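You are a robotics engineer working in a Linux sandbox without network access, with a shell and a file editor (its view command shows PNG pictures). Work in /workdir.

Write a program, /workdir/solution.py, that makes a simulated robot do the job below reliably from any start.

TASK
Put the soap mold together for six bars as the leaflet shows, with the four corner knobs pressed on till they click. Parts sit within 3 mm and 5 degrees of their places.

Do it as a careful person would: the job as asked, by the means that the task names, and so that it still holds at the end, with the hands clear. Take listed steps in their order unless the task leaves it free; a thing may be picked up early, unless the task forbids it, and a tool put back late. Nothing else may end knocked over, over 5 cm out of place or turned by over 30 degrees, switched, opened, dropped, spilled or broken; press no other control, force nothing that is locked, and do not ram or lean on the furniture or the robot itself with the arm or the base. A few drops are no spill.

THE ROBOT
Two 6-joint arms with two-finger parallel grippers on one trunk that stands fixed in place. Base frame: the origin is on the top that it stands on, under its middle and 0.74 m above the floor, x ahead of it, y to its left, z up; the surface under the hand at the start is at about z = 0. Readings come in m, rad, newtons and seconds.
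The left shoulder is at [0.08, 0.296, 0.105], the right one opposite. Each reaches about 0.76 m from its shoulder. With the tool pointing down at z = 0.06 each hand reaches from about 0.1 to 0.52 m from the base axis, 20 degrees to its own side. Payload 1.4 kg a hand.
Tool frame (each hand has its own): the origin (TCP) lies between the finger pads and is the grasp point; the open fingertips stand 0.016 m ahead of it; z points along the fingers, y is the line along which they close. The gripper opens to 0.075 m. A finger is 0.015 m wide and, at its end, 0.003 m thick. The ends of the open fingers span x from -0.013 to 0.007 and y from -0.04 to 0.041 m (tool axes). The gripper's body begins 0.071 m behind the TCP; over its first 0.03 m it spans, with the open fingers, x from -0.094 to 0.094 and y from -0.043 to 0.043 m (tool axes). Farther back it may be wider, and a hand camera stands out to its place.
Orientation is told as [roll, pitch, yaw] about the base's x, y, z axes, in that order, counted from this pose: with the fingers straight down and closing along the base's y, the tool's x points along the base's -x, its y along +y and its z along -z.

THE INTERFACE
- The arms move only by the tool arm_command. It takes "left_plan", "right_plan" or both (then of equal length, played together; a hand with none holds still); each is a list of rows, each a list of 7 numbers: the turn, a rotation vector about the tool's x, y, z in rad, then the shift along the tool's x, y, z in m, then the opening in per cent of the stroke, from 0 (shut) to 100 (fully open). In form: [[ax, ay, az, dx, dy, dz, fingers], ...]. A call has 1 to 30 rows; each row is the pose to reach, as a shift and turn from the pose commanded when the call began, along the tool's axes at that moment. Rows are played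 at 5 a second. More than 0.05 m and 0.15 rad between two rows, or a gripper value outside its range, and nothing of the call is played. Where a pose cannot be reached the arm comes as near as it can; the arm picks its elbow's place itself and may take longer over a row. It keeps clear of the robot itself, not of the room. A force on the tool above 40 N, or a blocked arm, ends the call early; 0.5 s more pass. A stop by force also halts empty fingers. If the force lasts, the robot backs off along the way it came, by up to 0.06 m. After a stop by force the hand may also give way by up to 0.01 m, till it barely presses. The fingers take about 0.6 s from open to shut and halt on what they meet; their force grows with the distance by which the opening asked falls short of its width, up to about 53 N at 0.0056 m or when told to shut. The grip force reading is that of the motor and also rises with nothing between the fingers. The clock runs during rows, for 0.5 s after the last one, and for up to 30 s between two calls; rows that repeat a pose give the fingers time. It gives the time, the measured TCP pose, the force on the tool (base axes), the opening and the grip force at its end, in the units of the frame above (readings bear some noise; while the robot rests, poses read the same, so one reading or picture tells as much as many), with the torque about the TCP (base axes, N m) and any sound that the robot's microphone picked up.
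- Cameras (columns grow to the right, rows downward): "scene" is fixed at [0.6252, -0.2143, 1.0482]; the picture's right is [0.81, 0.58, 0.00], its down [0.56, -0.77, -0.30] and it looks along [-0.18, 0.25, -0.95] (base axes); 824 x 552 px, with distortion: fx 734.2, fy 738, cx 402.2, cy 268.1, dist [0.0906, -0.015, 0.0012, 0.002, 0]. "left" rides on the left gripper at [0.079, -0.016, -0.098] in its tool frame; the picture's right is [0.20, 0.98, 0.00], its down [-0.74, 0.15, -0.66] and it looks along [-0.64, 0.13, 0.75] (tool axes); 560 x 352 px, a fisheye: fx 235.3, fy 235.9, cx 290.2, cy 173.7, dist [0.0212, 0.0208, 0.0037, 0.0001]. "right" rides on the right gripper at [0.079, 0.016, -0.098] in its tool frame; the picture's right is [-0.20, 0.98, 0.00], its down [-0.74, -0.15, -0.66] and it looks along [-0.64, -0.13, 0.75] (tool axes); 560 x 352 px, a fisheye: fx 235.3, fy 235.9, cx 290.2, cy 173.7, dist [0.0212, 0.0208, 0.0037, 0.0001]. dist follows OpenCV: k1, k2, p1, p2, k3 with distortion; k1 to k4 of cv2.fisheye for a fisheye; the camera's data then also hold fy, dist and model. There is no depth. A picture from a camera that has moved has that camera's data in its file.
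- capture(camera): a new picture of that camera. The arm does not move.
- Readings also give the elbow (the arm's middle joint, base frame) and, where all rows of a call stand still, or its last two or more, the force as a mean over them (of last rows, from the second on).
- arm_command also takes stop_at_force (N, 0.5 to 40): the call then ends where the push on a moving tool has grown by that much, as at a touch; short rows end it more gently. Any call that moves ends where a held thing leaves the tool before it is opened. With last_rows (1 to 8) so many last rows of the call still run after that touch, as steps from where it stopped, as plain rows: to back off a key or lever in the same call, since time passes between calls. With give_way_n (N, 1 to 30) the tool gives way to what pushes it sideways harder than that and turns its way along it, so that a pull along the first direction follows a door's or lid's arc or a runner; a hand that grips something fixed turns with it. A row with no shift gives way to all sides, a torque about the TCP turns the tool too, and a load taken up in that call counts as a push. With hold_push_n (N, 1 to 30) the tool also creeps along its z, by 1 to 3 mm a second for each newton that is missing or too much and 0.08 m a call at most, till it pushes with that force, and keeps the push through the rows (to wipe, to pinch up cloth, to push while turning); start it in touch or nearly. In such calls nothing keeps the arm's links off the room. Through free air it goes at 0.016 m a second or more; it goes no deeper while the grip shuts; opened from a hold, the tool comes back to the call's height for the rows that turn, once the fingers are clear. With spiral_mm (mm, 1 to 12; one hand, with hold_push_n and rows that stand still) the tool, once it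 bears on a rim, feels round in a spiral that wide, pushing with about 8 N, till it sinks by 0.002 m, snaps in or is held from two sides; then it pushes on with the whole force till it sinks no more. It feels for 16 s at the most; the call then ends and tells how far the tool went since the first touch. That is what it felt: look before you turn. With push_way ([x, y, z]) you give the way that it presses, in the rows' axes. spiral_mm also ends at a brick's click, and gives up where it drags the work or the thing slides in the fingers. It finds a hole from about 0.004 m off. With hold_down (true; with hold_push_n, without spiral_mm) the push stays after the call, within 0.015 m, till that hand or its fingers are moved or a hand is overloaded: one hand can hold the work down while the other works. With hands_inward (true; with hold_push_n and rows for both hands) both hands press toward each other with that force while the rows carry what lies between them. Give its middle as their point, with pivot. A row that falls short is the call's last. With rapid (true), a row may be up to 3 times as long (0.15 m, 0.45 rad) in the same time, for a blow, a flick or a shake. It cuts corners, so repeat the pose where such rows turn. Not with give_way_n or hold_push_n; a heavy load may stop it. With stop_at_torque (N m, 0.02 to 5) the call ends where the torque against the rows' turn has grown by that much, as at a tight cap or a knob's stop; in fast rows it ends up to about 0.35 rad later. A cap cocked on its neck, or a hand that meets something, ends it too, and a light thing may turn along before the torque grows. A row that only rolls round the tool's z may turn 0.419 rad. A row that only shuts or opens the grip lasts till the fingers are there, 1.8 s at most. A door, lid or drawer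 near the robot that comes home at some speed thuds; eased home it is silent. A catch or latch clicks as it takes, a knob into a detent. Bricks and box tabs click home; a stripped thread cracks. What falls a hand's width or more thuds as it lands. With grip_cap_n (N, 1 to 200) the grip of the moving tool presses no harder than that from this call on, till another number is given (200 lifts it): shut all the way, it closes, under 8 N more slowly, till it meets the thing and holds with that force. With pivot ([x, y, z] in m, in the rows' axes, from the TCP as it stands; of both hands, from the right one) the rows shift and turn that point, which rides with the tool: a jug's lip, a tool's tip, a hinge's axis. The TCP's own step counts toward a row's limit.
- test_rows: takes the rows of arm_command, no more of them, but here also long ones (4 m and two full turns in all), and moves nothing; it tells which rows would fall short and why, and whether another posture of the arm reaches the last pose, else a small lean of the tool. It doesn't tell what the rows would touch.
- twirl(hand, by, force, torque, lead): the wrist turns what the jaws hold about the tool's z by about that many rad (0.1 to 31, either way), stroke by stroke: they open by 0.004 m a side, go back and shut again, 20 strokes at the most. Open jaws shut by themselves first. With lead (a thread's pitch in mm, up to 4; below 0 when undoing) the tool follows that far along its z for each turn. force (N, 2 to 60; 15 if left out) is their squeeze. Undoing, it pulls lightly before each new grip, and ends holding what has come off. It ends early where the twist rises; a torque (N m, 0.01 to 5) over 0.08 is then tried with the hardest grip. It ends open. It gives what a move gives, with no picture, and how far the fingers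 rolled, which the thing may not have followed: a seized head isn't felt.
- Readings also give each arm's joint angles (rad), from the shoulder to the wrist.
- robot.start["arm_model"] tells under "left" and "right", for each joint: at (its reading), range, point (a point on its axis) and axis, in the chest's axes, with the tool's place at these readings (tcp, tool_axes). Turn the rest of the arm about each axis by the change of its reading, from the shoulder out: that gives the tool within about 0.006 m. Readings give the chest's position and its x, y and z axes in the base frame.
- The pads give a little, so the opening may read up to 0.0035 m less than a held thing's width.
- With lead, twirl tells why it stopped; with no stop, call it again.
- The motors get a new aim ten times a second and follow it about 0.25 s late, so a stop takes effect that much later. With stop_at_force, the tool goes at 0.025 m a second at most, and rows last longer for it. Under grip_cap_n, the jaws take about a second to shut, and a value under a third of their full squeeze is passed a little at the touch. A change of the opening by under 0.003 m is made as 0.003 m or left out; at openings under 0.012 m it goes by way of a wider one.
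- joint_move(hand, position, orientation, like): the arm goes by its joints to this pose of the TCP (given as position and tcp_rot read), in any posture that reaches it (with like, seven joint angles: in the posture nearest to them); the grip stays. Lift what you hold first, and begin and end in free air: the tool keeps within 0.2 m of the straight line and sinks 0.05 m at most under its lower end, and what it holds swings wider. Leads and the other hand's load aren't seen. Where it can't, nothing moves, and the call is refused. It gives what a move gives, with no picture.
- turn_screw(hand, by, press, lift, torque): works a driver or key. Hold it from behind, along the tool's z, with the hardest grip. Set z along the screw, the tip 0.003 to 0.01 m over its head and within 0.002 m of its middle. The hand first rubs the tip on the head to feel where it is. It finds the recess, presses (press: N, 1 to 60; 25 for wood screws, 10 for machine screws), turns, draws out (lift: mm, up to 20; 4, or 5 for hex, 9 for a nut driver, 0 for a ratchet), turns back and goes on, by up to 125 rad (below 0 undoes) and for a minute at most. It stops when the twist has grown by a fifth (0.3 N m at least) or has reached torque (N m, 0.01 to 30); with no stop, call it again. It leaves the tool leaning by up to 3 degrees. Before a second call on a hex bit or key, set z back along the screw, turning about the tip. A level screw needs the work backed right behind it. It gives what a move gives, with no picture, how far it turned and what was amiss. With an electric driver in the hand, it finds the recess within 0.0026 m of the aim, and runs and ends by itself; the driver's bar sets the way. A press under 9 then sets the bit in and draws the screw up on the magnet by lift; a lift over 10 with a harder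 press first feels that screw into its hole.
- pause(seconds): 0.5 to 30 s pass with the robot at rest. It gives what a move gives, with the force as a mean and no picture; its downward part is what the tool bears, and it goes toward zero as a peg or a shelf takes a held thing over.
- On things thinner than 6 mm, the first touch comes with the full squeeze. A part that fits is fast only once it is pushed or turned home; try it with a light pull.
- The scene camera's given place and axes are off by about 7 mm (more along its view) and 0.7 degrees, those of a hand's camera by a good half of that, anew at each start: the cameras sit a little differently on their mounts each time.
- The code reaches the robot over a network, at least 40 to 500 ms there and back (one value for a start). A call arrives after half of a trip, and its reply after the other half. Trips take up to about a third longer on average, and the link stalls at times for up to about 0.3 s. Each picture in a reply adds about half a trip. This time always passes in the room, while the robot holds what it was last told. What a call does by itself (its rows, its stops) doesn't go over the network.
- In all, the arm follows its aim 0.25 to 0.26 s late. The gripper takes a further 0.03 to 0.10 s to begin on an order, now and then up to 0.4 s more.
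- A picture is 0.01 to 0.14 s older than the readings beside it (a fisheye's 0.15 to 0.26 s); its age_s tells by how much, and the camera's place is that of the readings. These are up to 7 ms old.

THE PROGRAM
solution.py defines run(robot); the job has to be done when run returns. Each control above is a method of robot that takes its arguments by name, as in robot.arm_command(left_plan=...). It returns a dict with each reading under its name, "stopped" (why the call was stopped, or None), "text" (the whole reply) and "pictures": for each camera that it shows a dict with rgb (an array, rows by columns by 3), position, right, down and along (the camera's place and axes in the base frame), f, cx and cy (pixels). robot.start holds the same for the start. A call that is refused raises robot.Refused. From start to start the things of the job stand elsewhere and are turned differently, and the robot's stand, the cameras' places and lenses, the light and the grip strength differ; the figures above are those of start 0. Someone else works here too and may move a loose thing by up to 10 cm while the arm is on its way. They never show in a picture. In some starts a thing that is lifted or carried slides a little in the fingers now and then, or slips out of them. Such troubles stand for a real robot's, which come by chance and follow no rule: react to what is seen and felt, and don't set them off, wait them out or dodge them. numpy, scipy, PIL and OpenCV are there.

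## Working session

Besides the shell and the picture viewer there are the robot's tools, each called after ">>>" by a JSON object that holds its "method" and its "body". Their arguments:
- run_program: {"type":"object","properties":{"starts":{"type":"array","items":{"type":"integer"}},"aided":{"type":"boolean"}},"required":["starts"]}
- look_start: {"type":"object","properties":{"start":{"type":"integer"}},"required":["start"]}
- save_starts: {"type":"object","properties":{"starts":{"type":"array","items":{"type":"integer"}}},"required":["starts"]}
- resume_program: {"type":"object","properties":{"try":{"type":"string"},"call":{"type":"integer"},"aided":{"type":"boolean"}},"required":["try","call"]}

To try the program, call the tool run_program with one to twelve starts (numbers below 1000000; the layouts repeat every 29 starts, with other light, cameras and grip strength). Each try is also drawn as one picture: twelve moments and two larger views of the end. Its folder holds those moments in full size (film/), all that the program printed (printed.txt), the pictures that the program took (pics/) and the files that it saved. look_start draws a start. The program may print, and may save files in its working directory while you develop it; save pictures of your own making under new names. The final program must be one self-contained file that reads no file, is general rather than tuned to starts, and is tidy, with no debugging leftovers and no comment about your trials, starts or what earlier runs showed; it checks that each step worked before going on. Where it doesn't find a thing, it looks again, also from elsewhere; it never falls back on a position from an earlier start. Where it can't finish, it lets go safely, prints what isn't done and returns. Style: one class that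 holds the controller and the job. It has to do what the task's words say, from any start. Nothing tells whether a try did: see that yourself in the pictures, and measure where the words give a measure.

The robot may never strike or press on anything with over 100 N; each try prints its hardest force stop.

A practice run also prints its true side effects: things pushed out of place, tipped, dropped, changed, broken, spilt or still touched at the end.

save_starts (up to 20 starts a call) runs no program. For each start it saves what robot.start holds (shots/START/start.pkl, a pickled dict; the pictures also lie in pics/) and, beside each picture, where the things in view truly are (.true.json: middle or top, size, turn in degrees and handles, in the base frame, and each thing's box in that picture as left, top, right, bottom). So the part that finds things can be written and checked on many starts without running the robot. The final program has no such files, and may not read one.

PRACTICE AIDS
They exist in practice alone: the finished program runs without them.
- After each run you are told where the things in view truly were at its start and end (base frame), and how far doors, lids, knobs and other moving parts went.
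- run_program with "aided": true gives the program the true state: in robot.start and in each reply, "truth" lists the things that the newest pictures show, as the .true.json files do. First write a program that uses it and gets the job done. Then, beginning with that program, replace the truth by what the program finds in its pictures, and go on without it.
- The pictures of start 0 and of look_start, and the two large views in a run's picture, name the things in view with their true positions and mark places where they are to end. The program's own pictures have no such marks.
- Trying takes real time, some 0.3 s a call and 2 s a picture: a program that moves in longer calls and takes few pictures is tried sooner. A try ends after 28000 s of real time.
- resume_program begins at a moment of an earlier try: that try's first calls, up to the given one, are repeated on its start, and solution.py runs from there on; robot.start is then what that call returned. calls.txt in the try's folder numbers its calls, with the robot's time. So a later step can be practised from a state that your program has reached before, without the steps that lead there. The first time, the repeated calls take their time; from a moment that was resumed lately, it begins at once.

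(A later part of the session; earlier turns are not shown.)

```bash
cd /workdir && cat src/b_see.py
```

```text
# ---------------------------------------------------------------- the robot and its job

OPEN = 0.075
CELL = 0.005
FLAT = (0.05, 0.05)


class MoldAssembler:
    """Sees, moves and does the job. Frames are named: the hands, their cameras and the things."""

    def __init__(self, robot):
        self.robot, self.reading = robot, robot.start
        self.random = np.random.default_rng(0)
        self.state, self.cov, self.frames = np.zeros(0), np.zeros((0, 0)), {}
        self.joints, self.offsets, self.plays, self.seen_from = {}, {}, {}, {}
        self.command, self.opening, self.widths, self.trim, self.homes, self.adrift = {}, {}, {}, {}, {}, set()
        self.barred, self.tried, self.spotted_from, self.heard = {hand: [] for hand in SIDE}, [], None, ''
        self.board_home, self.unchecked, self.orderly, self.tows, self.setbacks = None, None, None, 0, 0
        shots = robot.start['pictures']
        self.add('scene', None, camera_pose(shots['scene']), spread(0.6, (6, 6, 12)))
        for hand in SIDE:
            self.joints[hand] = self.seen_from[hand] = joints_for(hand, self.read_pose(hand))
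            self.offsets[hand], self.plays[hand] = self.allot(np.full(6, 2.2 * DEG)), self.allot(PLAY)
            self.add(hand, None, EYE, TOOL_PLAY)
            self.add(hand + ' camera', hand, inv(self.read_pose(hand)) @ camera_pose(shots[hand]),
                     spread(0.4, (2.5, 2.5, 4)))

    # ------------------------------------------------------------ what is known

    def allot(self, sigmas):
        """Adds unknowns to the filter and returns where they are."""
        start = len(self.state)
        self.state = np.r_[self.state, 0 * sigmas]
        self.cov = np.pad(self.cov, (0, len(sigmas)))
        self.cov[start:, start:] = np.diag(sigmas ** 2)
        return slice(start, len(self.state))

    def add(self, name, parent, pose, sigmas, shape=None):
        """Puts a frame at a pose in its parent, forgetting where it was."""
        if name not in self.frames:
            self.frames[name] = Data(slot=self.allot(sigmas), shape=shape)
        frame = self.frames[name]
        frame.parent, frame.rest, frame.shape = parent, pose, shape or frame.shape
        self.state[frame.slot] = self.cov[frame.slot] = self.cov[:, frame.slot] = 0
        self.doubt(name, sigmas)

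    def doubt(self, name, sigmas, axes=EYE):
        """Makes a frame's pose less sure: about its own axes, and along them or some others that are given in it."""
        slot, root = self.frames[name].slot, np.diag(sigmas)
        root[3:] = axes[:3, :3] @ root[3:]
        self.cov[slot, slot] += root @ root.T

    def fade(self, slot, sigmas, keep):
        """Lets an error that comes and goes be forgotten in part."""
        self.state[slot] *= keep
        self.cov[slot] *= keep
        self.cov[:, slot] *= keep
        self.cov[slot, slot] += np.diag(sigmas ** 2) * (1 - keep ** 2)

    def bias(self, hand):
        return self.state[self.offsets[hand]] + self.state[self.plays[hand]]

    def pose(self, name, within=None):
        return self.locate(name)[0] if within is None else inv(self.locate(within)[0]) @ self.locate(name)[0]

    def locate(self, name):
        """A frame's true pose, and the twist about the origin that each unknown gives it."""
        if name is None:
            return EYE, np.zeros((6, len(self.state)))
        frame = self.frames[name]
        pose, twists = self.locate(frame.parent)
        if name in SIDE:
            links = arm_frames(name, self.joints[name] + self.bias(name))
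            pose, axes = links[6], links[range(6), :3, AXES]
            screws = np.c_[axes, np.cross(links[:6, :3, 3], axes)]
            twists[:, self.offsets[name]] = twists[:, self.plays[name]] = screws.T
        pose = pose @ frame.rest @ from_vector(self.state[frame.slot])
        own = twists[:, frame.slot]
        own[:3, :3] = own[3:, 3:] = pose[:3, :3]
        own[3:, :3] = np.cross(pose[:3, 3], pose[:3, :3].T).T
        return pose, twists

    def things(self):
        return [name for name, frame in self.frames.items() if frame.shape and len(frame.shape.boxes)]

    def on(self, parent):
        return [name for name in self.things() if self.frames[name].parent == parent]

    def read_pose(self, hand):
        pose = shift(*self.reading[hand + '_position'])
        pose[:3, :3] = Rotation.from_euler('xyz', self.reading[hand + '_tcp_rot']).as_matrix()
        return pose @ DOWN

    def gap(self, hand):
        return self.reading[hand + '_finger_gap']

    # ------------------------------------------------------------ matching pictures

    def snap(self, camera):
        if camera in SIDE:
            keep = np.exp(-0.03 - norm(self.joints[camera] - self.seen_from[camera]) / 0.5)
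            self.fade(self.plays[camera], PLAY, keep)
            self.fade(self.frames[camera].slot, TOOL_PLAY, keep)
            self.seen_from[camera] = self.joints[camera]
        shot = self.robot.capture(camera=camera)['pictures'][camera]
        return develop(camera + ' camera' if camera in SIDE else camera, shot)

    def concealed(self, camera, points, owner=None):
        """Which points the things or the arms hide from a camera."""
        eye = self.pose(camera)[None, :3, 3]
        covers = [(name, self.frames[name].shape.boxes, 0.2 * MM) for name in self.things()
                  if name != owner or self.frames[name].shape.kind == 'solid']
        balls = [(np.linspace(start, end, 12), np.full(12, radius)) for start, end, radius in BODY[:1]]
        for hand in SIDE:
            joints = self.joints[hand] + self.bias(hand)
            middles, radii = arm_balls(hand, joints, self.gap(hand))
            balls.append((carry(arm_frames(hand, joints)[1], mesh([0], [0], [0, 0.065])), [0.05, 0.04]))
            if self.frames[camera].parent == hand:
                covers.append((hand, gripper_boxes(self.gap(hand) + 2 * MM), -1.5 * MM))
                middles, radii = middles[-6:], radii[-6:]
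            balls.append((middles, radii))
        middles, radii = map(np.concatenate, zip(*balls))
        rays, ends = points - eye, middles - eye
        share = np.clip(rays @ ends.T / (rays ** 2).sum(1)[:, None], 0, 1)
        gone = (norm(share[..., None] * rays[:, None] - ends, axis=2) < radii + 8 * MM).any(1)
        for name, boxes, skin in covers:
            back = inv(self.pose(name))
            gone[~gone] = hidden(carry(back, points[~gone]), carry(back, eye)[0], boxes, skin)
        return gone

    def outline(self, picture, name):
        """Edge points of a thing that should show in the picture, some pixels apart, with their steps."""
        shape, view = self.frames[name].shape, self.pose(name, picture.camera)
        points, steps = knob_outline(inv(view)[:3, 3]) if shape is KNOB else (shape.points, shape.steps)
        pixels = project(picture, carry(view, points))
        pitch = norm(project(picture, carry(view, points + steps)) - pixels, axis=1)
        spacing = 1.5 if shape is KNOB else 4
        keep = in_view(picture, pixels) & (np.arange(len(points)) * 0.618034 % 1 < pitch / spacing)
        if len(shape.boxes):
            keep[keep] = ~self.concealed(picture.camera, carry(self.pose(name), points[keep]), name)
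        return points[keep], steps[keep]

    def imaged(self, picture, name, points, steps):
        """Where edge points fall in the picture, their normals there, and how the unknowns move them in space."""
        (pose, twists), (camera, camera_twists) = self.locate(name), self.locate(picture.camera)
        view = inv(camera) @ pose
        seen = carry(view, points)
        pixels = project(picture, seen)
        normals = (project(picture, carry(view, points + 0.1 * steps)) - pixels)[:, ::-1] * [-1, 1]
        twists = twists - camera_twists
        turns = camera[:3, :3].T @ twists[:3]
        moves = camera[:3, :3].T @ (twists[3:] + np.cross(twists[:3].T, camera[:3, 3]).T)
        return Data(seen=seen, pixels=pixels, normals=normals / (norm(normals, axis=1)[:, None] + 1e-12),
                    twists=np.r_[turns, moves])

    def guesses(self, picture, names):
        """States that lay the outlines near edges, evolved from all that the present doubt allows."""
        values, vectors = np.linalg.eigh(self.cov)
        root = vectors * np.sqrt(np.maximum(values, 0))
        seen, normals, motion = [], [], []
        for name in names:
            points, steps = self.outline(picture, name)
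            some = self.random.permutation(len(points))[:max(60, 360 // len(names))]
            edge = self.imaged(picture, name, points[some], steps[some])
            twists = (edge.twists @ root).T
            seen.append(edge.seen)
            normals.append(edge.normals)
            motion.append(np.cross(twists[:, None, :3], edge.seen) + twists[:, None, 3:])
        seen, normals, motion = np.concatenate(seen), np.concatenate(normals), np.concatenate(motion, 1)
        if len(seen) < 20:
            return []
        swing = (motion / norm(seen, axis=1)[:, None]).reshape(len(root), -1) * picture.lens['f'] / np.sqrt(len(seen))
        squares, basis = np.linalg.eigh(swing @ swing.T)
        if squares.max() < 1.5 ** 2:
            return []
        basis, sizes = basis[:, squares > 0.25], np.sqrt(squares[squares > 0.25])
        motion = np.float32(basis.T @ motion.reshape(len(root), -1))
        crowd = 1.3 * self.random.standard_normal((1500, len(sizes)))
        for grade in np.round(np.linspace(np.clip(np.log(sizes.max() / 3.75) / np.log(1.5), 0, 4), 0, 3)):
            for _ in range(4):
                pixels = project(picture, np.float32(seen) + (np.float32(crowd) @ motion).reshape(len(crowd), -1, 3))
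                merit = 120 * edge_odds(picture, 1.5 ** (grade + 1), pixels, normals).mean(1) - (crowd ** 2).sum(1) / 2
                best = crowd[np.argsort(-merit)[:90]]
                a, b, c = best[self.random.integers(len(best), size=(3, 400))]
                crowd = np.r_[best, a + 0.5 * (b - c)]
        distinct = []
        for one in best:
            if all(norm((one - other) * sizes) > 3 for other in distinct):
                distinct.append(one)
        return [self.state + root @ basis @ one for one in distinct[:3]]

    def refine(self, picture, names, start):
        """Pulls the outlines onto the picture's edges from a state. Leaves the filter as it was."""
        prior, self.state = self.state, start
        unit = np.eye(len(prior))
        for turn, reach in enumerate((4, 3, 3, 2, 2, 2)):
            if turn in (0, 3):
                outlines = {name: self.outline(picture, name) for name in names}
            fit = Data(information={}, quality={}, counts={}, score=0)
            pull = 0 * prior
            for name, (points, steps) in outlines.items():
                fit.counts[name], fit.quality[name] = len(points), 0
                if len(points) < 8:
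                    continue
                edge = self.imaged(picture, name, points, steps)
                miss, clear = nearest_edges(picture, edge.pixels, edge.normals, reach)
                slopes = np.stack([((project(picture, edge.seen + step) - edge.pixels) * edge.normals).sum(1) / 1e-5
                                   for step in 1e-5 * np.eye(3)], 1)
                slopes = np.c_[np.cross(edge.seen, slopes), slopes]
                weighted = slopes.T * clear / (1 + (miss / (0.35 * reach)) ** 2) / (0.5 * reach) ** 2
                fit.information[name] = edge.twists.T @ (weighted @ slopes) @ edge.twists
                pull += edge.twists.T @ (weighted @ miss)
                hits = np.sqrt(clear) * np.exp(-miss ** 2 / 1.6)
                fit.quality[name] = hits.mean()
                fit.score += 0.5 * (hits - 0.35).sum()
            information = sum(fit.information.values(), 0 * unit)
            gain = np.linalg.solve(information @ self.cov + unit, pull + information @ (self.state - prior))
            self.state = prior + self.cov @ gain
        fit.state, self.state = self.state, prior
        fit.score -= gain @ self.cov @ gain / 2
        return fit

    def match(self, picture, names):
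        starts = [self.state] + self.guesses(picture, names)
        return max((self.refine(picture, names, start) for start in starts), key=lambda fit: fit.score)

    def learn(self, picture, names, fit=None):
        """Matches things in a picture, learns from those that fit and returns their names."""
        fit = fit or self.match(picture, names)
        good = [name for name in names if fit.quality[name] > GOOD_FIT]
        if good and any(name not in good for name in fit.information):
            fit = self.refine(picture, good, fit.state)
        if good:
            information = sum(fit.information.values(), 0 * self.cov)
            cov = np.linalg.solve(self.cov @ information + np.eye(len(self.state)), self.cov)
            self.state, self.cov = fit.state, (cov + cov.T) / 2
        return good

    # ------------------------------------------------------------ searching the table

    def overhead(self, picture, cell=CELL):
        """Returns the table's grid and a function that lays a colour cue, as seen at some height, onto it."""
        grid = np.stack(np.meshgrid(np.arange(-0.1, 1.1, cell), np.arange(-0.5, 0.8, cell), indexing='ij'), -1)
        view = inv(self.pose(picture.camera))

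        def lay(image, height):
            pixels = project(picture, carry(view, np.dstack([grid, np.full(grid.shape[:2], height)])))
            return sample(image, pixels), in_view(picture, pixels)

        colours, seen = lay(picture.smooth, 0)
        colours = colours[seen & (abs(grid - [0.45, 0]) < [0.35, 0.3]).all(2)]
        tint = colours[:, 0] / (colours[:, 2] + 1)
        cues = colour_cues(picture.smooth, np.median(colours[tint < np.percentile(tint, 60)], 0))
        return grid, lambda cue, height: np.multiply(*lay(np.float32(cues[cue]), height))

    def candidates(self, picture, name, near=None):
        """The likeliest poses of a flat-standing thing, by its colours."""
        grid, lay = self.overhead(picture)
        layers = {key: lay(*key) for key in {patch[:2] for patch in PATTERNS[name]}}
        span = np.arange(-50, 51) * CELL
        best, best_yaw = np.full(grid.shape[:2], -9.), np.zeros(grid.shape[:2])
        for yaw in np.arange(0, 180 if name == 'base' else 360, 5) * DEG:
            u = np.add.outer(span * np.cos(yaw), span * np.sin(yaw))
            v = np.add.outer(-span * np.sin(yaw), span * np.cos(yaw))
            kernels = dict.fromkeys(layers, 0)
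            for cue, height, x, y, half_x, half_y, weight in PATTERNS[name]:
                patch = (abs(u - x) < half_x) & (abs(v - y) < half_y)
                kernels[cue, height] += weight * patch / patch.sum()
            votes = sum(cv2.filter2D(layers[key], -1, np.float32(kernels[key]), borderType=cv2.BORDER_CONSTANT)
                        for key in layers)
            if name == 'leaflet':
                towards = self.pose(picture.camera)[:2, 3] - grid
                votes[towards @ [np.sin(yaw), -np.cos(yaw)] < 0.5 * norm(towards, axis=2)] = -9
            best, best_yaw = np.maximum(best, votes), np.where(votes > best, yaw, best_yaw)
        if near is not None:
            best[norm(grid - near, axis=2) > 0.2] = -9
        poses = []
        for _ in range(6 if name == 'leaflet' else 3):
            cell = np.unravel_index(best.argmax(), best.shape)
            poses.append(planar(*grid[cell], best_yaw[cell]))
            best[norm(grid - grid[cell], axis=2) < 0.03] = -9
        return poses

    def find(self, picture, name):
        """Searches a picture for the base, a board or the leaflet. Tells whether it is there."""
        before = self.pose(name) if name in self.things() else None
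        poses = self.candidates(picture, name, None if before is None else before[:2, 3])
        loose = spread(FLAT + (4,), (30, 25, 0.2) if name == 'leaflet' else (6, 6, 0.2))
        if before is None:
            self.add(name, None, EYE, loose, SHAPES[name])
            for index, (kind, stand) in enumerate(STANDS.get(name, ())):
                self.add(f'{kind} {index}', name, stand, IN_CLIPS, PLATES[kind])
        elif name != 'leaflet':
            period = np.pi if name == 'base' else np.pi / 2
            poses = [planar(*pose[:2, 3], yaw_of(before) + wrap(yaw_of(pose) - yaw_of(before), period))
                     for pose in poses]
        if before is None and name in STANDS:
            poses = [pose @ spin(Z, turn) for pose in poses for turn in (0, np.pi)]
        names, trials = self.family(name), []
        for pose in poses + ([] if before is None else [before]):
            self.add(name, None, pose, loose)
            trials.append((self.match(picture, names).score, pose))
        self.add(name, None, max(trials, key=lambda trial: trial[0])[1], loose)
        if name in self.learn(picture, names):
            return True
        if before is None:
            for part in names:
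                self.frames[part].shape = None
        else:
            self.add(name, None, before, loose)
        return False

    def dark_spots(self, picture):
        """Where a picture shows spots of a knob's size that are darker than all around, the likeliest first."""
        cell, height = 2 * MM, 0.016
        grid, lay = self.overhead(picture, cell)
        dark, votes = lay('dark', height), 0
        for angle in np.arange(16) * np.pi / 8:
            steps = np.outer([6 * MM, 10 * MM, 13 * MM, 22 * MM], [np.cos(angle), np.sin(angle)]) / cell
            *inside, outside = (np.roll(dark, step, (0, 1)) for step in np.int32(steps.round()))
            contrast = (np.max(inside, 0) + np.mean(inside, 0)) / 2 - outside
            votes = votes + np.interp(contrast, (-0.2, 0, 0.3, 0.8), (-0.45, 0, 0.7, 1)) / 16
        votes = cv2.blur(votes, (3, 3)) - cv2.blur(lay('green', height) + lay('wood', height) ** 4 / 2, (9, 9))
        peaks = (votes == cv2.dilate(votes, np.ones((15, 15)))) & (votes > 0.45)
        places = np.c_[grid[peaks], np.full(peaks.sum(), height)]
        strayed = distance_to(SHAPES['short board'].boxes[:1], carry(inv(self.pose('short board')), places))
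        merits = votes[peaks] - 0.7 * np.clip(strayed - 0.03, 0, 0.5)
        rays, tries = self.pose(picture.camera)[:3, 3] - places, self.tries_at(places)
        likely = ((merits > 0.45) & (tries <= self.setbacks) & (rays[:, Z] > 0.45 * norm(rays, axis=1))
                  & (self.room_at(places) > 0) & ~self.concealed(picture.camera, places))
        return places[likely][np.argsort((0.1 * tries - merits)[likely])]

    def tries_at(self, places):
        """How often the hands have gone for a knob at some places in vain."""
        return (norm(places[..., None, :2] - np.reshape(self.tried, (-1, 2)), axis=-1) < 0.02).sum(-1)

    def spot_knobs(self, picture):
        """Notes, roughly, where the loose knobs are."""
        names = [name for name in KNOBS if name not in self.frames or self.frames[name].parent is None]
        for name in self.waiting('knob'):
            if name in names:
                self.frames[name].shape = None
        places = []
        for place in self.dark_spots(picture):
            if all(norm((place - other)[:2]) > 0.02 for other in places):
                places.append(place)
        for name, place in zip(names, places):
            self.add(name, None, shift(*place), spread(0, 4), KNOB)
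        self.spotted_from = self.pose(picture.camera)[:3, 3]

    def knob_rests(self, place):
        """How a knob that was spotted at a place may lie: flat, on its side or leaning on a board's edge."""
        eye, rests = self.spotted_from, []
        board = min((self.pose(name) for name in STANDS), key=lambda pose: norm(pose[:3, 3] - place))
        local = carry(inv(board), place[None])[0, :2]
        beyond = abs(local) - SHAPES['short board'].boxes[0, 1, :2]
        for floor, possible in ((0, beyond.max() > 0), (BOARD_TOP, beyond.max() < 0.012)):
            if possible:
                rests += [(floor, 0, 0, (0.3, 0.3))] + [(floor, yaw, 88 * DEG, (8, 2)) for yaw in HEADINGS[:12:2]]
        for axis in (X, Y):
            if -0.008 < beyond[axis] < 0.025 and beyond.max() < 0.025:
                outward = yaw_of(board) + axis * np.pi / 2 + np.pi * (local[axis] < 0)
                rests.append((0, outward, 32 * DEG, (4, 5)))
        for floor, yaw, tilt, doubt in rests:
            middle = eye + (place - eye) * (floor + knob_height(tilt) - eye[Z]) / (place - eye)[Z]
            yield shift(*middle) @ spin(Z, yaw) @ spin(Y, tilt), spread(doubt + (0,), 0)

    def hole_shows(self, picture, name):
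        """Whether the face of a knob that is turned to the camera has the hole in its middle."""
        view = self.pose(name, picture.camera)
        radii, angles = np.meshgrid(np.array([1, 2, 3, 8, 10, 12]) * MM, HEADINGS)
        face = np.sign(inv(view)[Z, 3]) * KNOB_HALF
        points = np.dstack([radii * np.cos(angles), radii * np.sin(angles), 0 * radii + face])
        light = sample(picture.smooth, project(picture, carry(view, points))).mean(2)
        log('     face', round(np.percentile(light[:, :3], 30) / np.median(light[:, 3:]), 2), np.median(light[:, 3:]), (inv(view)[:3, 3] / norm(view[:3, 3])).round(2))
        return np.percentile(light[:, :3], 30) < 0.75 * np.median(light[:, 3:])

    def make_out(self, picture, name):
        """Finds how a loose knob lies from a hand's picture. Tells whether there is one."""
        def suppose(pose, sigmas):
            self.add(name, None, pose, sigmas)
            self.doubt(name, spread(0, (doubt, doubt, 0.5)), inv(pose))

        trials, place, doubt = [], self.pose(name)[:3, 3], 4 if self.spotted_from[Z] > SHELF else 12
        for rest in self.knob_rests(place):
            suppose(*rest)
            trials.append((self.match(picture, [name]).score, rest))
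        log('     rests', ' '.join(f'{np.arccos(rest[0][2, 2]) / DEG:.0f}/{rest[0][2, 3] / MM:.0f}:{score:.0f}' for score, rest in trials))
        suppose(*max(trials, key=lambda trial: trial[0])[1])
        return bool(self.learn(picture, [name]))

    # ------------------------------------------------------------ searching for a plate that got away

    def lose(self, name):
        """Forgets all about a part but where it was last."""
        self.add(name, None, self.pose(name), spread(0, 0))
        self.frames[name].shape = self.unchecked = None

    def unexplained(self, picture, wanted=True):
        """A copy of a picture in which only edges count that belong to no known thing."""
        free = np.ones(picture.size[::-1], np.uint8)
        hand = self.frames[picture.camera].parent
        for name in self.things() + [f'{hand} fingers'] * bool(hand):
            edge = self.imaged(picture, name, *self.outline(picture, name))
            dashes = edge.pixels[:, None] + edge.normals[:, None, ::-1] * [[4, -4], [-4, 4]]
            cv2.polylines(free, np.int32(dashes.round()), False, 0, 3)
        return Data(**{**vars(picture), 'wanted': (free > 0) & wanted, 'gaps': None, 'odds': {}})

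    def strew(self, pose, reach, count):
        """Random poses in which a plate may have come to rest round a pose, most of them flat or upright."""
        wild, normal = self.random.random(count), self.random.standard_normal((5, count))
        yaw = yaw_of(pose) + self.random.choice([0, np.pi], count) + 2 * normal[0] * wild * self.random.random(count)
        roll = self.random.choice([-np.pi / 2, 0, np.pi / 2], count) + 0.5 * normal[1] * self.random.random(count)
        x, y = (pose @ MIDDLE)[:2, 3:] + reach * wild * normal[2:4]
        poses = planar(x, y, yaw) @ spin(Y, 0.15 * normal[4]) @ spin(X, roll) @ inv(MIDDLE)
        lowest = carry(poses, mesh([-0.05, 0.05], [0], [0, WIDTH]))[..., Z].min(1)
        return shift(z=self.random.choice([3, 3, 12, 24, 40, 75], count) * MM - lowest) @ poses

    def hunt(self, shape, pictures, poses):
        """Varies many poses of a plate till they fit the pictures. Returns the fittest, the best first."""
        def merits(poses):
            lowest = carry(poses, mesh([-shape.half, shape.half], [0], [0, WIDTH]))[..., Z].min(1)
            return 10 * np.minimum(lowest + 3 * MM, 0) - lowest + sum(
                plate_support(picture, shape, inv(self.pose(picture.camera)) @ poses, blur * coarse)
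                for picture, coarse in zip(pictures, (1, 1.5)))

        for blur, keep, rounds in ((5, 800, 6), (3.4, 250, 12), (2.2, 100, 14)):
            poses = poses[np.argsort(-piecewise(merits, poses))[:keep]]
            for _ in range(rounds):
                tries = np.repeat(poses, 7, 0)
                sizes = self.random.random((len(tries), 1)) * (self.random.random((len(tries), 7)) < 0.6)
                steps = self.random.normal(0, np.r_[spread((7, 3, 3), 1.8), 0.007] * blur * sizes)
                steps[::7] = 0
                tries = self.along_sight(tries, steps[:, 6]) @ MIDDLE @ from_vector(steps[:, :6]) @ inv(MIDDLE)
                poses = tries[7 * np.arange(keep) + piecewise(merits, tries).reshape(keep, 7).argmax(1)]
        return poses[np.argsort(-merits(poses))]

    def along_sight(self, poses, shares):
        """Poses moved away from the scene camera by shares of their distance."""
        return shift(*shares * (poses[:, :3, 3] - self.pose('scene')[:3, 3]).T) @ poses

    def levelled(self, name, pose):
        """A plate's pose made quite flat or upright on what is under it, and how much that leaves in doubt."""
        roll = np.round(np.arctan2(pose[Z, Y], pose[Z, Z]) / (np.pi / 2)) * np.pi / 2
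        flat, (x, y, _) = abs(np.sin(roll)) > 0.5, (pose @ MIDDLE)[:3, 3]
        floor = max(z for z in (0, BOARD_TOP, FLOOR) if z == 0 or self.room_at(np.array([[x, y, z - MM]]), [name]) < 0)
        height = floor + (PLATES[name[:-2]].thickness if flat else WIDTH) / 2
        return (planar(x, y, yaw_of(pose), height) @ spin(X, roll) @ inv(MIDDLE),
                spread((0.5, 3, 0.5), (5, 0.5, 5)) if flat else spread((0.5, 0.5, 3), (5, 5, 0.5)))

    def settle(self, picture, name, poses):
        """Puts a plate where it best fits a picture: at one of the poses, in its clips, or in or over a seat."""
        shape, (board, stand), distinct = PLATES[name[:-2]], clips_of(name), []
        for pose in poses:
            points = carry(pose, shape.inside)
            room = self.room_at(points, [name]).min()
            if len(distinct) < 6 and room > -2.5 * MM and min(room, points[:, Z].min()) < 0.025 and all(
                    abs(carry(other @ HALF_TURNS, shape.inside) - points).max((1, 2)).min() > 0.012
                    for other in distinct):
                distinct.append(pose)
        rests = [(0, pose, spread(3, 3)) for pose in distinct] + [(5, self.pose(board) @ stand, SLIPPED)]
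        rests += [(5, *self.levelled(name, pose)) for pose in distinct[:4]]
        for seat in self.free_seats(name[:-2]):
            seat = self.pose('base') @ seat
            rests += [(5, seat, spread(1, 1)), (0, seat @ shift(z=0.02), np.hypot(SLID, spread(2, 2)))]
        trials = []
        for favour, *rest in rests:
            self.add(name, None, *rest, shape)
            fit = self.match(picture, [name])
            trials.append((favour + fit.score - 0.1 * fit.counts[name] - 8 * (rest[0][Z, Z] < -0.7), rest))
        self.add(name, None, *max(trials, key=lambda trial: trial[0])[1])
        return self.match(picture, [name])
```

```bash
cd /workdir && cat src/c_move.py
```

```text
    def family(self, name):
        return [part for part in [name] + self.on(name) if part in self.things() and part not in KNOBS]

    def in_sight(self, picture, groups):
        return [name for group in groups for name in self.family(group) if len(self.outline(picture, name)[0]) >= 25]

    def learn_around(self, picture, groups):
        names = self.in_sight(picture, groups)
        if names:
            self.learn(picture, names)

    def check_grip(self, picture, name):
        """Finds how a held part sits in the fingers: as it did, or after a small or a large slide."""
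        cov, trials = self.cov, []
        order = [0, 2, 1, 3, 5, 4] if by_edges(self.pose(self.frames[name].parent, name)) else range(6)
        for sigmas, handicap in ((IN_HAND, 0), (SLIPPED, 5), (SLID, 7)):
            self.cov = cov.copy()
            self.doubt(name, sigmas[order])
            fit = self.match(picture, [name])
            trials.append((fit.score - handicap, self.cov, fit))
        if max(trial[0] for trial in trials) > trials[0][0]: log('     slip', [round(trial[0], 1) for trial in trials], (max(trials, key=lambda trial: trial[0])[2].state[self.frames[name].slot] / spread(1, 1)).round(1))
        _, self.cov, fit = max(trials, key=lambda trial: trial[0])
        if not self.learn(picture, [name], fit):
            raise RuntimeError(f'the {name} is not in the fingers as expected')

    def look(self, hand, target, wide=False):
        """Takes a picture with a hand's camera and matches what the hand holds, a thing and its neighbours."""
        def named(groups):
            return list(dict.fromkeys([target] + self.in_sight(picture, groups)))

        picture, group = self.snap(hand), self.frames[target].parent or target
        for name in self.in_sight(picture, self.on(hand)):
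            self.check_grip(picture, name)
        names = named([group, 'base', *STANDS] if wide else [group])
        for name in names:
            self.doubt(name, CREEP)
        fit = self.match(picture, names)
        if fit.quality[target] < GOOD_FIT:
            self.doubt(group, spread(FLAT + (4,), (12, 12, 0)))
            self.doubt(target, 2 * IN_CLIPS)
            self.fade(self.plays[hand], 2 * PLAY, 0.5)
            names = named([group, 'base', *STANDS])
            fit = self.match(picture, names)
        if fit.quality[target] < GOOD_FIT:
            if target[:-2] in PLATES and group not in SIDE:
                self.lose(target)
            raise RuntimeError(f'the {target} is not where it was expected')
        self.learn(picture, names, fit)
        return picture

    def survey(self):
        """Parks both arms and finds the things again: in the scene picture, else from the hands."""
        for hand in SIDE:
            self.park(hand)
        picture, plates = self.snap('scene'), [name for name in self.frames if name[:-2] in PLATES]
        for name in set(plates) & set(self.on(None)):
            self.lose(name)
        for name in [name for name in SHAPES if not self.refind(picture, name)]:
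            if not any(self.find(view, name) for view in self.lookouts()):
                raise RuntimeError(f'the {name} cannot be found')
        if all(self.frames[name].parent in SHAPES for name in plates):
            self.orderly = picture
        self.spot_knobs(picture)
        for name in [name for name in plates if not self.frames[name].shape]:
            self.find_plate(picture, name)

    def refind(self, picture, name):
        if name in self.things():
            self.doubt(name, spread(FLAT + (1,), (3, 3, 0)))
            for part in self.on(name) if name in STANDS else ():
                self.doubt(part, spread((1.5, 0, 0.3), (4, 0.5, 0)))
            fit = self.match(picture, self.family(name))
            if fit.quality[name] > 0.65:
                return bool(self.learn(picture, self.family(name), fit))
        return self.find(picture, name)

    def views_of(self, place, distance, gap):
        """The hands and tool poses, with merits, that look at a place from a distance or else from farther."""
        headings, tilts = mesh(HEADINGS, np.arange(-35, 56, 5) * DEG).T
        tools, views = backed(pinching(place, headings, tilts), distance), []
        for hand in [hand for hand in SIDE if not self.on(hand)]:
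            joints = joints_for(hand, tools)
            merits = np.minimum(self.ease(hand, tools), 8 * self.clearance(hand, joints, gap).clip(-1, 0.03))
            views += [(merit - 0.02 * abs(turn) - 0.05 * abs(tilt - 20 * DEG), hand, tool)
                      for merit, turn, tilt, tool in zip(merits, joints[:, 5], tilts, tools) if merit > 0]
        return views if views or distance > 0.15 else self.views_of(place, distance + 0.055, gap)

    def view(self, hand, tool, gap):
        """A picture from a tool pose, with the base and the boards in it matched."""
        self.opening[hand] = 100 * gap / OPEN
        self.travel(hand, tool)
        picture = self.snap(hand)
        self.learn_around(picture, ['base', *STANDS])
        return picture

    def find_plate(self, scene, name):
        """Searches for a lost plate where the scene has changed, then makes sure from close by how it lies."""
        shape, last = PLATES[name[:-2]], self.pose(name)
        news = self.unexplained(scene, changed(scene, self.orderly))
        poses = self.hunt(shape, [news], self.strew(last, 0.08 + 0.02 * self.setbacks, 30000))
        fit = self.settle(scene, name, poses)
        likely = self.pose(name) @ from_vector(fit.state[self.frames[name].slot])
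        self.add(name, None, last, spread(0, 0))
        self.frames[name].shape = None
        for _, hand, tool in self.ranked(self.views_of((likely @ MIDDLE)[:3, 3], 0.12, OPEN))[:1]:
            picture, poses = self.view(hand, tool, OPEN), np.repeat(poses, 30, 0)
            poses = self.along_sight(poses, self.random.normal(0, 0.025, len(poses)))
            poses = np.r_[poses, self.strew(likely, 0.04, 15000)]
            fit = self.settle(picture, name, [last, *self.hunt(shape, [news, self.unexplained(picture)], poses)])
            log('   found', name, round(fit.quality[name], 2), fit.counts[name], (likely @ MIDDLE)[:3, 3], (self.pose(name) @ MIDDLE)[:3, 3], round(np.arccos(self.pose(name)[2, 2].clip(-1, 1)) / DEG))
            if fit.quality[name] > 0.6 and fit.counts[name] > 30:
                self.learn(picture, [name], fit)
                self.doubt(name, spread(1.5, 1.5))
                return self.assign(name)
        self.add(name, None, last, spread(0, 0))
        self.frames[name].shape = None
        raise RuntimeError(f'the {name} cannot be found')

    def assign(self, name):
        """Counts a plate that was found in its clips or home in a seat to its board or to the mold."""
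        board, stand = clips_of(name)
        homes = [('base', seat, spread(2, (3, 3, 2.5))) for seat in self.free_seats(name[:-2])]
        for (host, home, limits), turn in product(homes + [(board, stand, spread((6, 2, 4), (20, 4, 3)))], HALF_TURNS):
            off = to_vector(inv(home) @ self.pose(name, host) @ turn)
            if (abs(off) < limits).all():
                return self.add(name, host, home @ shift(off[3] * (host == board)), IN_CLIPS)

    def lookouts(self):
        """Pictures of the table that the free hands take from above it, one place after another."""
        posture, headings = (PEERING, (-35, -70, 0, 35)) if 'leaflet' in self.things() else (FOLDED, (-35, -70))
        for hand, heading in product(SIDE, headings):
            joints = np.r_[SIDE[hand] * heading * DEG, posture]
            if self.on(hand) or self.clearance(hand, joints, OPEN) < 0.015:
                continue
            self.opening[hand] = 100
            self.park(OTHER[hand])
            self.travel_to_joints(hand, joints + self.bias(hand))
            picture = self.snap(hand)
            self.learn_around(picture, [name for name in SHAPES if name in self.things()])
            yield picture

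    # ------------------------------------------------------------ keeping clear

    def ease(self, hand, poses):
        """How far an arm is from its limits, and from postures that it was not let into, at some true tool poses."""
        joints = joints_for(hand, poses) - self.bias(hand)
        return np.min([slack(joints)] + [2 * abs(joints - barred).max(-1) - 0.4 for barred in self.barred[hand]], 0)

    def room_at(self, points, ignore=()):
        """Distance from points to the nearest thing or foot of the robot, as far as it is under 10 cm."""
        room = np.min([distance_to_rod(points, foot, foot + [0, 0, 0.05]) for foot in FEET], 0) - 0.055
        for name in self.things():
            if name not in ignore:
                boxes, local = self.frames[name].shape.boxes, carry(inv(self.pose(name)), points)
                gaps = distance_to(np.array([[boxes[:, 0].min(0), boxes[:, 1].max(0)]]), local)
                gaps[gaps < 0.1] = distance_to(boxes, local[gaps < 0.1])
                room = np.minimum(room, gaps)
        return room

    def room_left(self, points):
        """Distance from points to the table, the shelf over it and the wall that the leaflet stands at."""
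        room = np.minimum(points[..., Z], SHELF - points[..., Z])
        if 'leaflet' in self.things():
            leaflet = self.pose('leaflet')
            room = np.minimum(room, 0.085 - (points - leaflet[:3, 3]) @ leaflet[:3, Y].round())
        return room

    def leeway(self, hand, readings, gap, other=None):
        """How far an arm is from being stopped for the robot's body or the other arm, parked or at given readings."""
        middles, radii = arm_balls(hand, readings, gap)
        others, other_radii = arm_balls(OTHER[hand], self.homes[OTHER[hand]] if other is None else other,
                                        self.gap(OTHER[hand]))
        margins = np.where(np.maximum.outer(radii, other_radii) > 0.03, 0.043, 0.012)
        room = (norm(middles[..., None, :] - others, axis=-1) - other_radii - margins).min(-1)
        for start, end, radius in BODY:
            room[..., :-2] = np.minimum(room, distance_to_rod(middles, start, end) - radius)[..., :-2]
        return (room - radii).min(-1)

    def clearance(self, hand, joints, gap=None, ignore=(), other=None):
        """How far an arm and its load are from everything else at each of some true joint angles."""
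        gap = self.gap(hand) if gap is None else gap
        middles, radii = arm_balls(hand, joints, gap)
        tool = arm_frames(hand, joints)[..., 6, :, :]
        for name in set(self.on(hand)) - set(ignore):
            boxes = self.frames[name].shape.boxes
            (x0, y0, z0), (x1, y1, z1) = boxes[:, 0].min(0), boxes[:, 1].max(0)
            hull = np.array(list(product(np.linspace(x0, x1, 9), (y0, y1), (z0, z1))))
            middles = np.concatenate([middles, carry(tool @ self.pose(name, hand), hull)], -2)
            radii = np.r_[radii, np.zeros(len(hull))]
        room = np.minimum(self.room_at(middles, [*ignore, *self.on(hand)]), self.room_left(middles))
        return np.minimum((room - radii).min(-1), self.leeway(hand, joints - self.bias(hand), gap, other))

    def route(self, hand, start, end):
        """A way through joint space that keeps clear: direct, over random via points, or over the best ones varied."""
        def dense(vias, step):
            corners = [start, *vias, end]
            legs = [np.linspace(a, b, int(abs((b - a) * [2, 2, 1.5, 1, 1, 1]).max() / step) + 2)
                    for a, b in zip(corners, corners[1:])]
            return np.concatenate([legs[0]] + [leg[1:] for leg in legs[1:]])

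        def lacks(way, margins):
            """For each margin, how much room and slack the way lacks. Near its ends it needs less."""
            places = arm_frames(hand, way)[:, 6, :3, 3]
            near_ends = (at_ends - 2 * MM + 0.1 * norm(places[:, None] - places[[0, -1]], axis=2)).min(1)
            room = np.minimum.outer(margins, near_ends) - self.clearance(hand, way, other=other)
            return np.maximum(room, 0).sum(1) + 0.1 * np.maximum(least_slack - slack(way - self.bias(hand)), 0).sum()

        def lifted(joints, bold):
            pose = arm_frames(hand, joints)[6]
            inward = (root_of(hand) - pose[:3, 3]) * [1, 1, 0] * self.random.uniform(-0.3 * bold, 0.3)
            pose = shift(*inward + [0, 0, self.random.uniform(0.01, 0.04 + 0.15 * bold)]) @ pose
            return joints_for(hand, pose) + np.eye(6)[0] * self.random.normal(0, 0.5 * bold)

        ends, other, best = np.array([start, end]), self.joints[OTHER[hand]], (np.inf, [])
        at_ends = self.clearance(hand, ends, other=other)
        least_slack = min(0.05, slack(ends - self.bias(hand)).min() - 0.01)
        for bold in np.linspace(0, 1, 1200):
            if bold < 0.1 or self.random.random() < 0.3:
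                vias = [lifted(start, bold), lifted(end, bold)]
                vias.insert(1, np.mean(vias, 0) + bold * self.random.normal([0, -0.2, 0, 0, 0, 0], 0.4))
                vias = [via for via in vias if bold and self.random.random() < 0.6]
            else:
                vias = list(best[1])
                index = self.random.integers(len(vias) + 1)
                if len(vias) < 4 and (index == len(vias) or self.random.random() < 0.2):
                    vias.insert(index, np.average([start, *vias, end][index:index + 2], 0, self.random.random(2)))
                index = min(index, len(vias) - 1)
                vias[index] = vias[index] + self.random.normal(0, self.random.uniform(0.02, 0.25), 6)
            margins = np.array([0.025 - 0.015 * bold, 0.025])
            lack = lacks(dense(vias, 0.24), margins) * 4
            if lack[0] == 0 or lack[1] < best[0]:
                lack = lacks(dense(vias, 0.06), margins)
            if lack[0] == 0:
                return dense(vias, 0.06)
            best = min(best, (lack[1], vias), key=lambda trial: trial[0])
        raise RuntimeError(f'the {hand} arm finds no clear way')

    # ------------------------------------------------------------ moving

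    def note(self, reply):
        self.reading = reply
        self.heard += ' '.join(line for line in reply['text'].splitlines() if line.startswith('heard'))
        self.joints = {hand: joints_for(hand, self.read_pose(hand)) for hand in SIDE}

    def send(self, hand, poses, **options):
        """Commands tool poses, one a row, in the robot's own uncorrected terms."""
        for first in range(0, len(poses), 30):
            part = poses[first:first + 30]
            rows = np.c_[to_vector(inv(self.command[hand]) @ part), np.full(len(part), self.opening[hand])]
            self.note(self.robot.arm_command(**{hand + '_plan': rows.tolist()}, **options))
            self.command[hand] = part[-1]
            stopped, refused = self.reading['stopped'], 'would meet' in self.reading['text']
            if stopped or refused or 'out of reach' in self.reading['text']:
                self.command[hand], self.trim[hand] = self.read_pose(hand), np.zeros(6)
                self.adrift.add(hand)
                if stopped or norm((self.command[hand] - part[-1])[:3, 3]) > 0.015:
                    self.barred[hand] += [joints_for(hand, poses[-1])] * refused
                    raise RuntimeError(f"the {hand} arm was stopped: {stopped or 'it cannot go there'}")

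    def permitted(self, hand, goal):
        """Whether the robot would let a tool go straight to a true pose."""
        move = to_vector(inv(self.command[hand]) @ arm_frames(hand, self.aim(hand, goal))[6])
        return 'fall short' not in self.robot.test_rows(**{hand + '_plan': [[*move.tolist(), 0]]})['text']

    def synchronise(self, hand):
        """In free air, makes the commanded pose a known one, with the elbow well bent the usual way."""
        joints = self.joints[hand] + max(0.8 - self.joints[hand][2], 0) * np.array([0, -0.6, 1, -0.5, 0, 0])
        joints = np.clip(joints, LOWEST + 0.02, HIGHEST - 0.02)
        pose, (q1, q2, q3, q4, q5, q6), side = arm_frames(hand, joints)[6], joints.tolist(), -SIDE[hand]
        self.note(self.robot.joint_move(
            hand=hand, position=pose[:3, 3].tolist(), like=[side * q1, q2, 0, q3, q4, side * q5 + np.pi / 2, side * q6],
            orientation=Rotation.from_matrix((pose @ DOWN)[:3, :3]).as_euler('xyz').tolist()))
        self.command[hand] = pose
        self.adrift.discard(hand)

    def aim(self, hand, poses):
        """The joint readings at which the tool truly has these poses."""
        return joints_for(hand, poses @ inv(from_vector(self.state[self.frames[hand].slot]))) - self.bias(hand)

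    def follow(self, hand, joints, step=0.03, rest=1):
        """Commands a way of joint readings in rows of about the given length, then rests for some rows."""
        poses = np.r_[self.command[hand][None], arm_frames(hand, np.clip(joints, LOWEST, HIGHEST))[:, 6]]
        rows = []
        for start, end in zip(poses, poses[1:]):
            move = to_vector(inv(start) @ end)
            count = int(max(norm(move[:3]) / 4, norm(move[3:])) / step) + 1
            rows.extend(between(start, end, np.arange(1, count + 1) / count))
        self.send(hand, np.array(rows + rows[-1:] * rest))

    def travel_to_joints(self, hand, end):
        if hand in self.adrift:
            self.synchronise(hand)
        way = self.route(hand, self.joints[hand] + self.bias(hand), end)
        self.trim[hand] = np.zeros(6)
        self.follow(hand, np.r_[way[2:-1:2], way[-1:]] - self.bias(hand), rest=2)

    def travel(self, hand, goal, alone=True):
        """Brings a tool to a true pose by a clear way, as a rule with the other arm parked."""
        if alone:
            self.park(OTHER[hand])
        end = self.aim(hand, goal) + self.bias(hand)
        if self.ease(hand, goal) < 0 or self.clearance(hand, end, self.opening[hand] * OPEN / 100) < -2 * MM:
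            raise RuntimeError(f'the {hand} hand cannot reach its goal')
        self.travel_to_joints(hand, end)
        if norm((self.pose(hand) - goal)[:3, 3]) > 0.02:
            self.adrift.add(hand)
            raise RuntimeError(f'the {hand} hand has not arrived')

    def park(self, hand):
        if abs(self.joints[hand] - self.homes[hand]).max() > 0.1:
            self.travel_to_joints(hand, self.homes[hand] + self.bias(hand))

    def glide(self, hand, goal, step=0.008):
        """Moves a tool straight to a true pose."""
        self.follow(hand, self.aim(hand, goal[None]) + self.trim[hand], step)

    def steer(self, hand, goal):
        """Glides to a true pose and learns what the joints' friction takes away. Returns the distance left."""
        self.glide(hand, goal)
        self.trim[hand] = np.clip(self.trim[hand] + 0.8 * (self.aim(hand, goal) - self.joints[hand]), -0.02, 0.02)
        return norm((self.pose(hand) - goal)[:3, 3])

    def relax(self, hand):
        """Commands the pose that the hand has, so that it stops pushing."""
        self.trim[hand] = np.zeros(6)
        self.follow(hand, self.joints[hand][None], 0.008)

    def rise(self, hand, height, step=0.012):
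        """Moves a tool straight up, and back towards the shoulder as far as its reach demands."""
        pose = self.pose(hand)
        inward = (root_of(hand) - pose[:3, 3]) * [1, 1, 0]
        goals = shift(*(np.outer(np.linspace(0, 0.2, 21), inward) + [0, 0, height]).T) @ pose
        self.glide(hand, goals[np.argmax(self.ease(hand, goals) > min(0.05, self.ease(hand, pose)))], step)

    def set_gap(self, hand, gap):
        self.opening[hand] = 100 * gap / OPEN
        self.send(hand, np.tile(self.command[hand], (4, 1, 1)))

    def prepare(self):
        """Calibrates the hand cameras by the open fingers and folds both arms up, away from the table."""
        for hand in SIDE:
            self.opening[hand], self.trim[hand] = 100, np.zeros(6)
            self.homes[hand] = np.r_[self.joints[hand][0], FOLDED]
            self.synchronise(hand)
            self.follow(hand, np.linspace(self.joints[hand], self.homes[hand], 10)[1:])
            self.add(hand + ' fingers', hand, EYE, spread(0, 0.1), finger_shape(hand))
            self.learn(self.snap(hand), [hand + ' fingers'])
```

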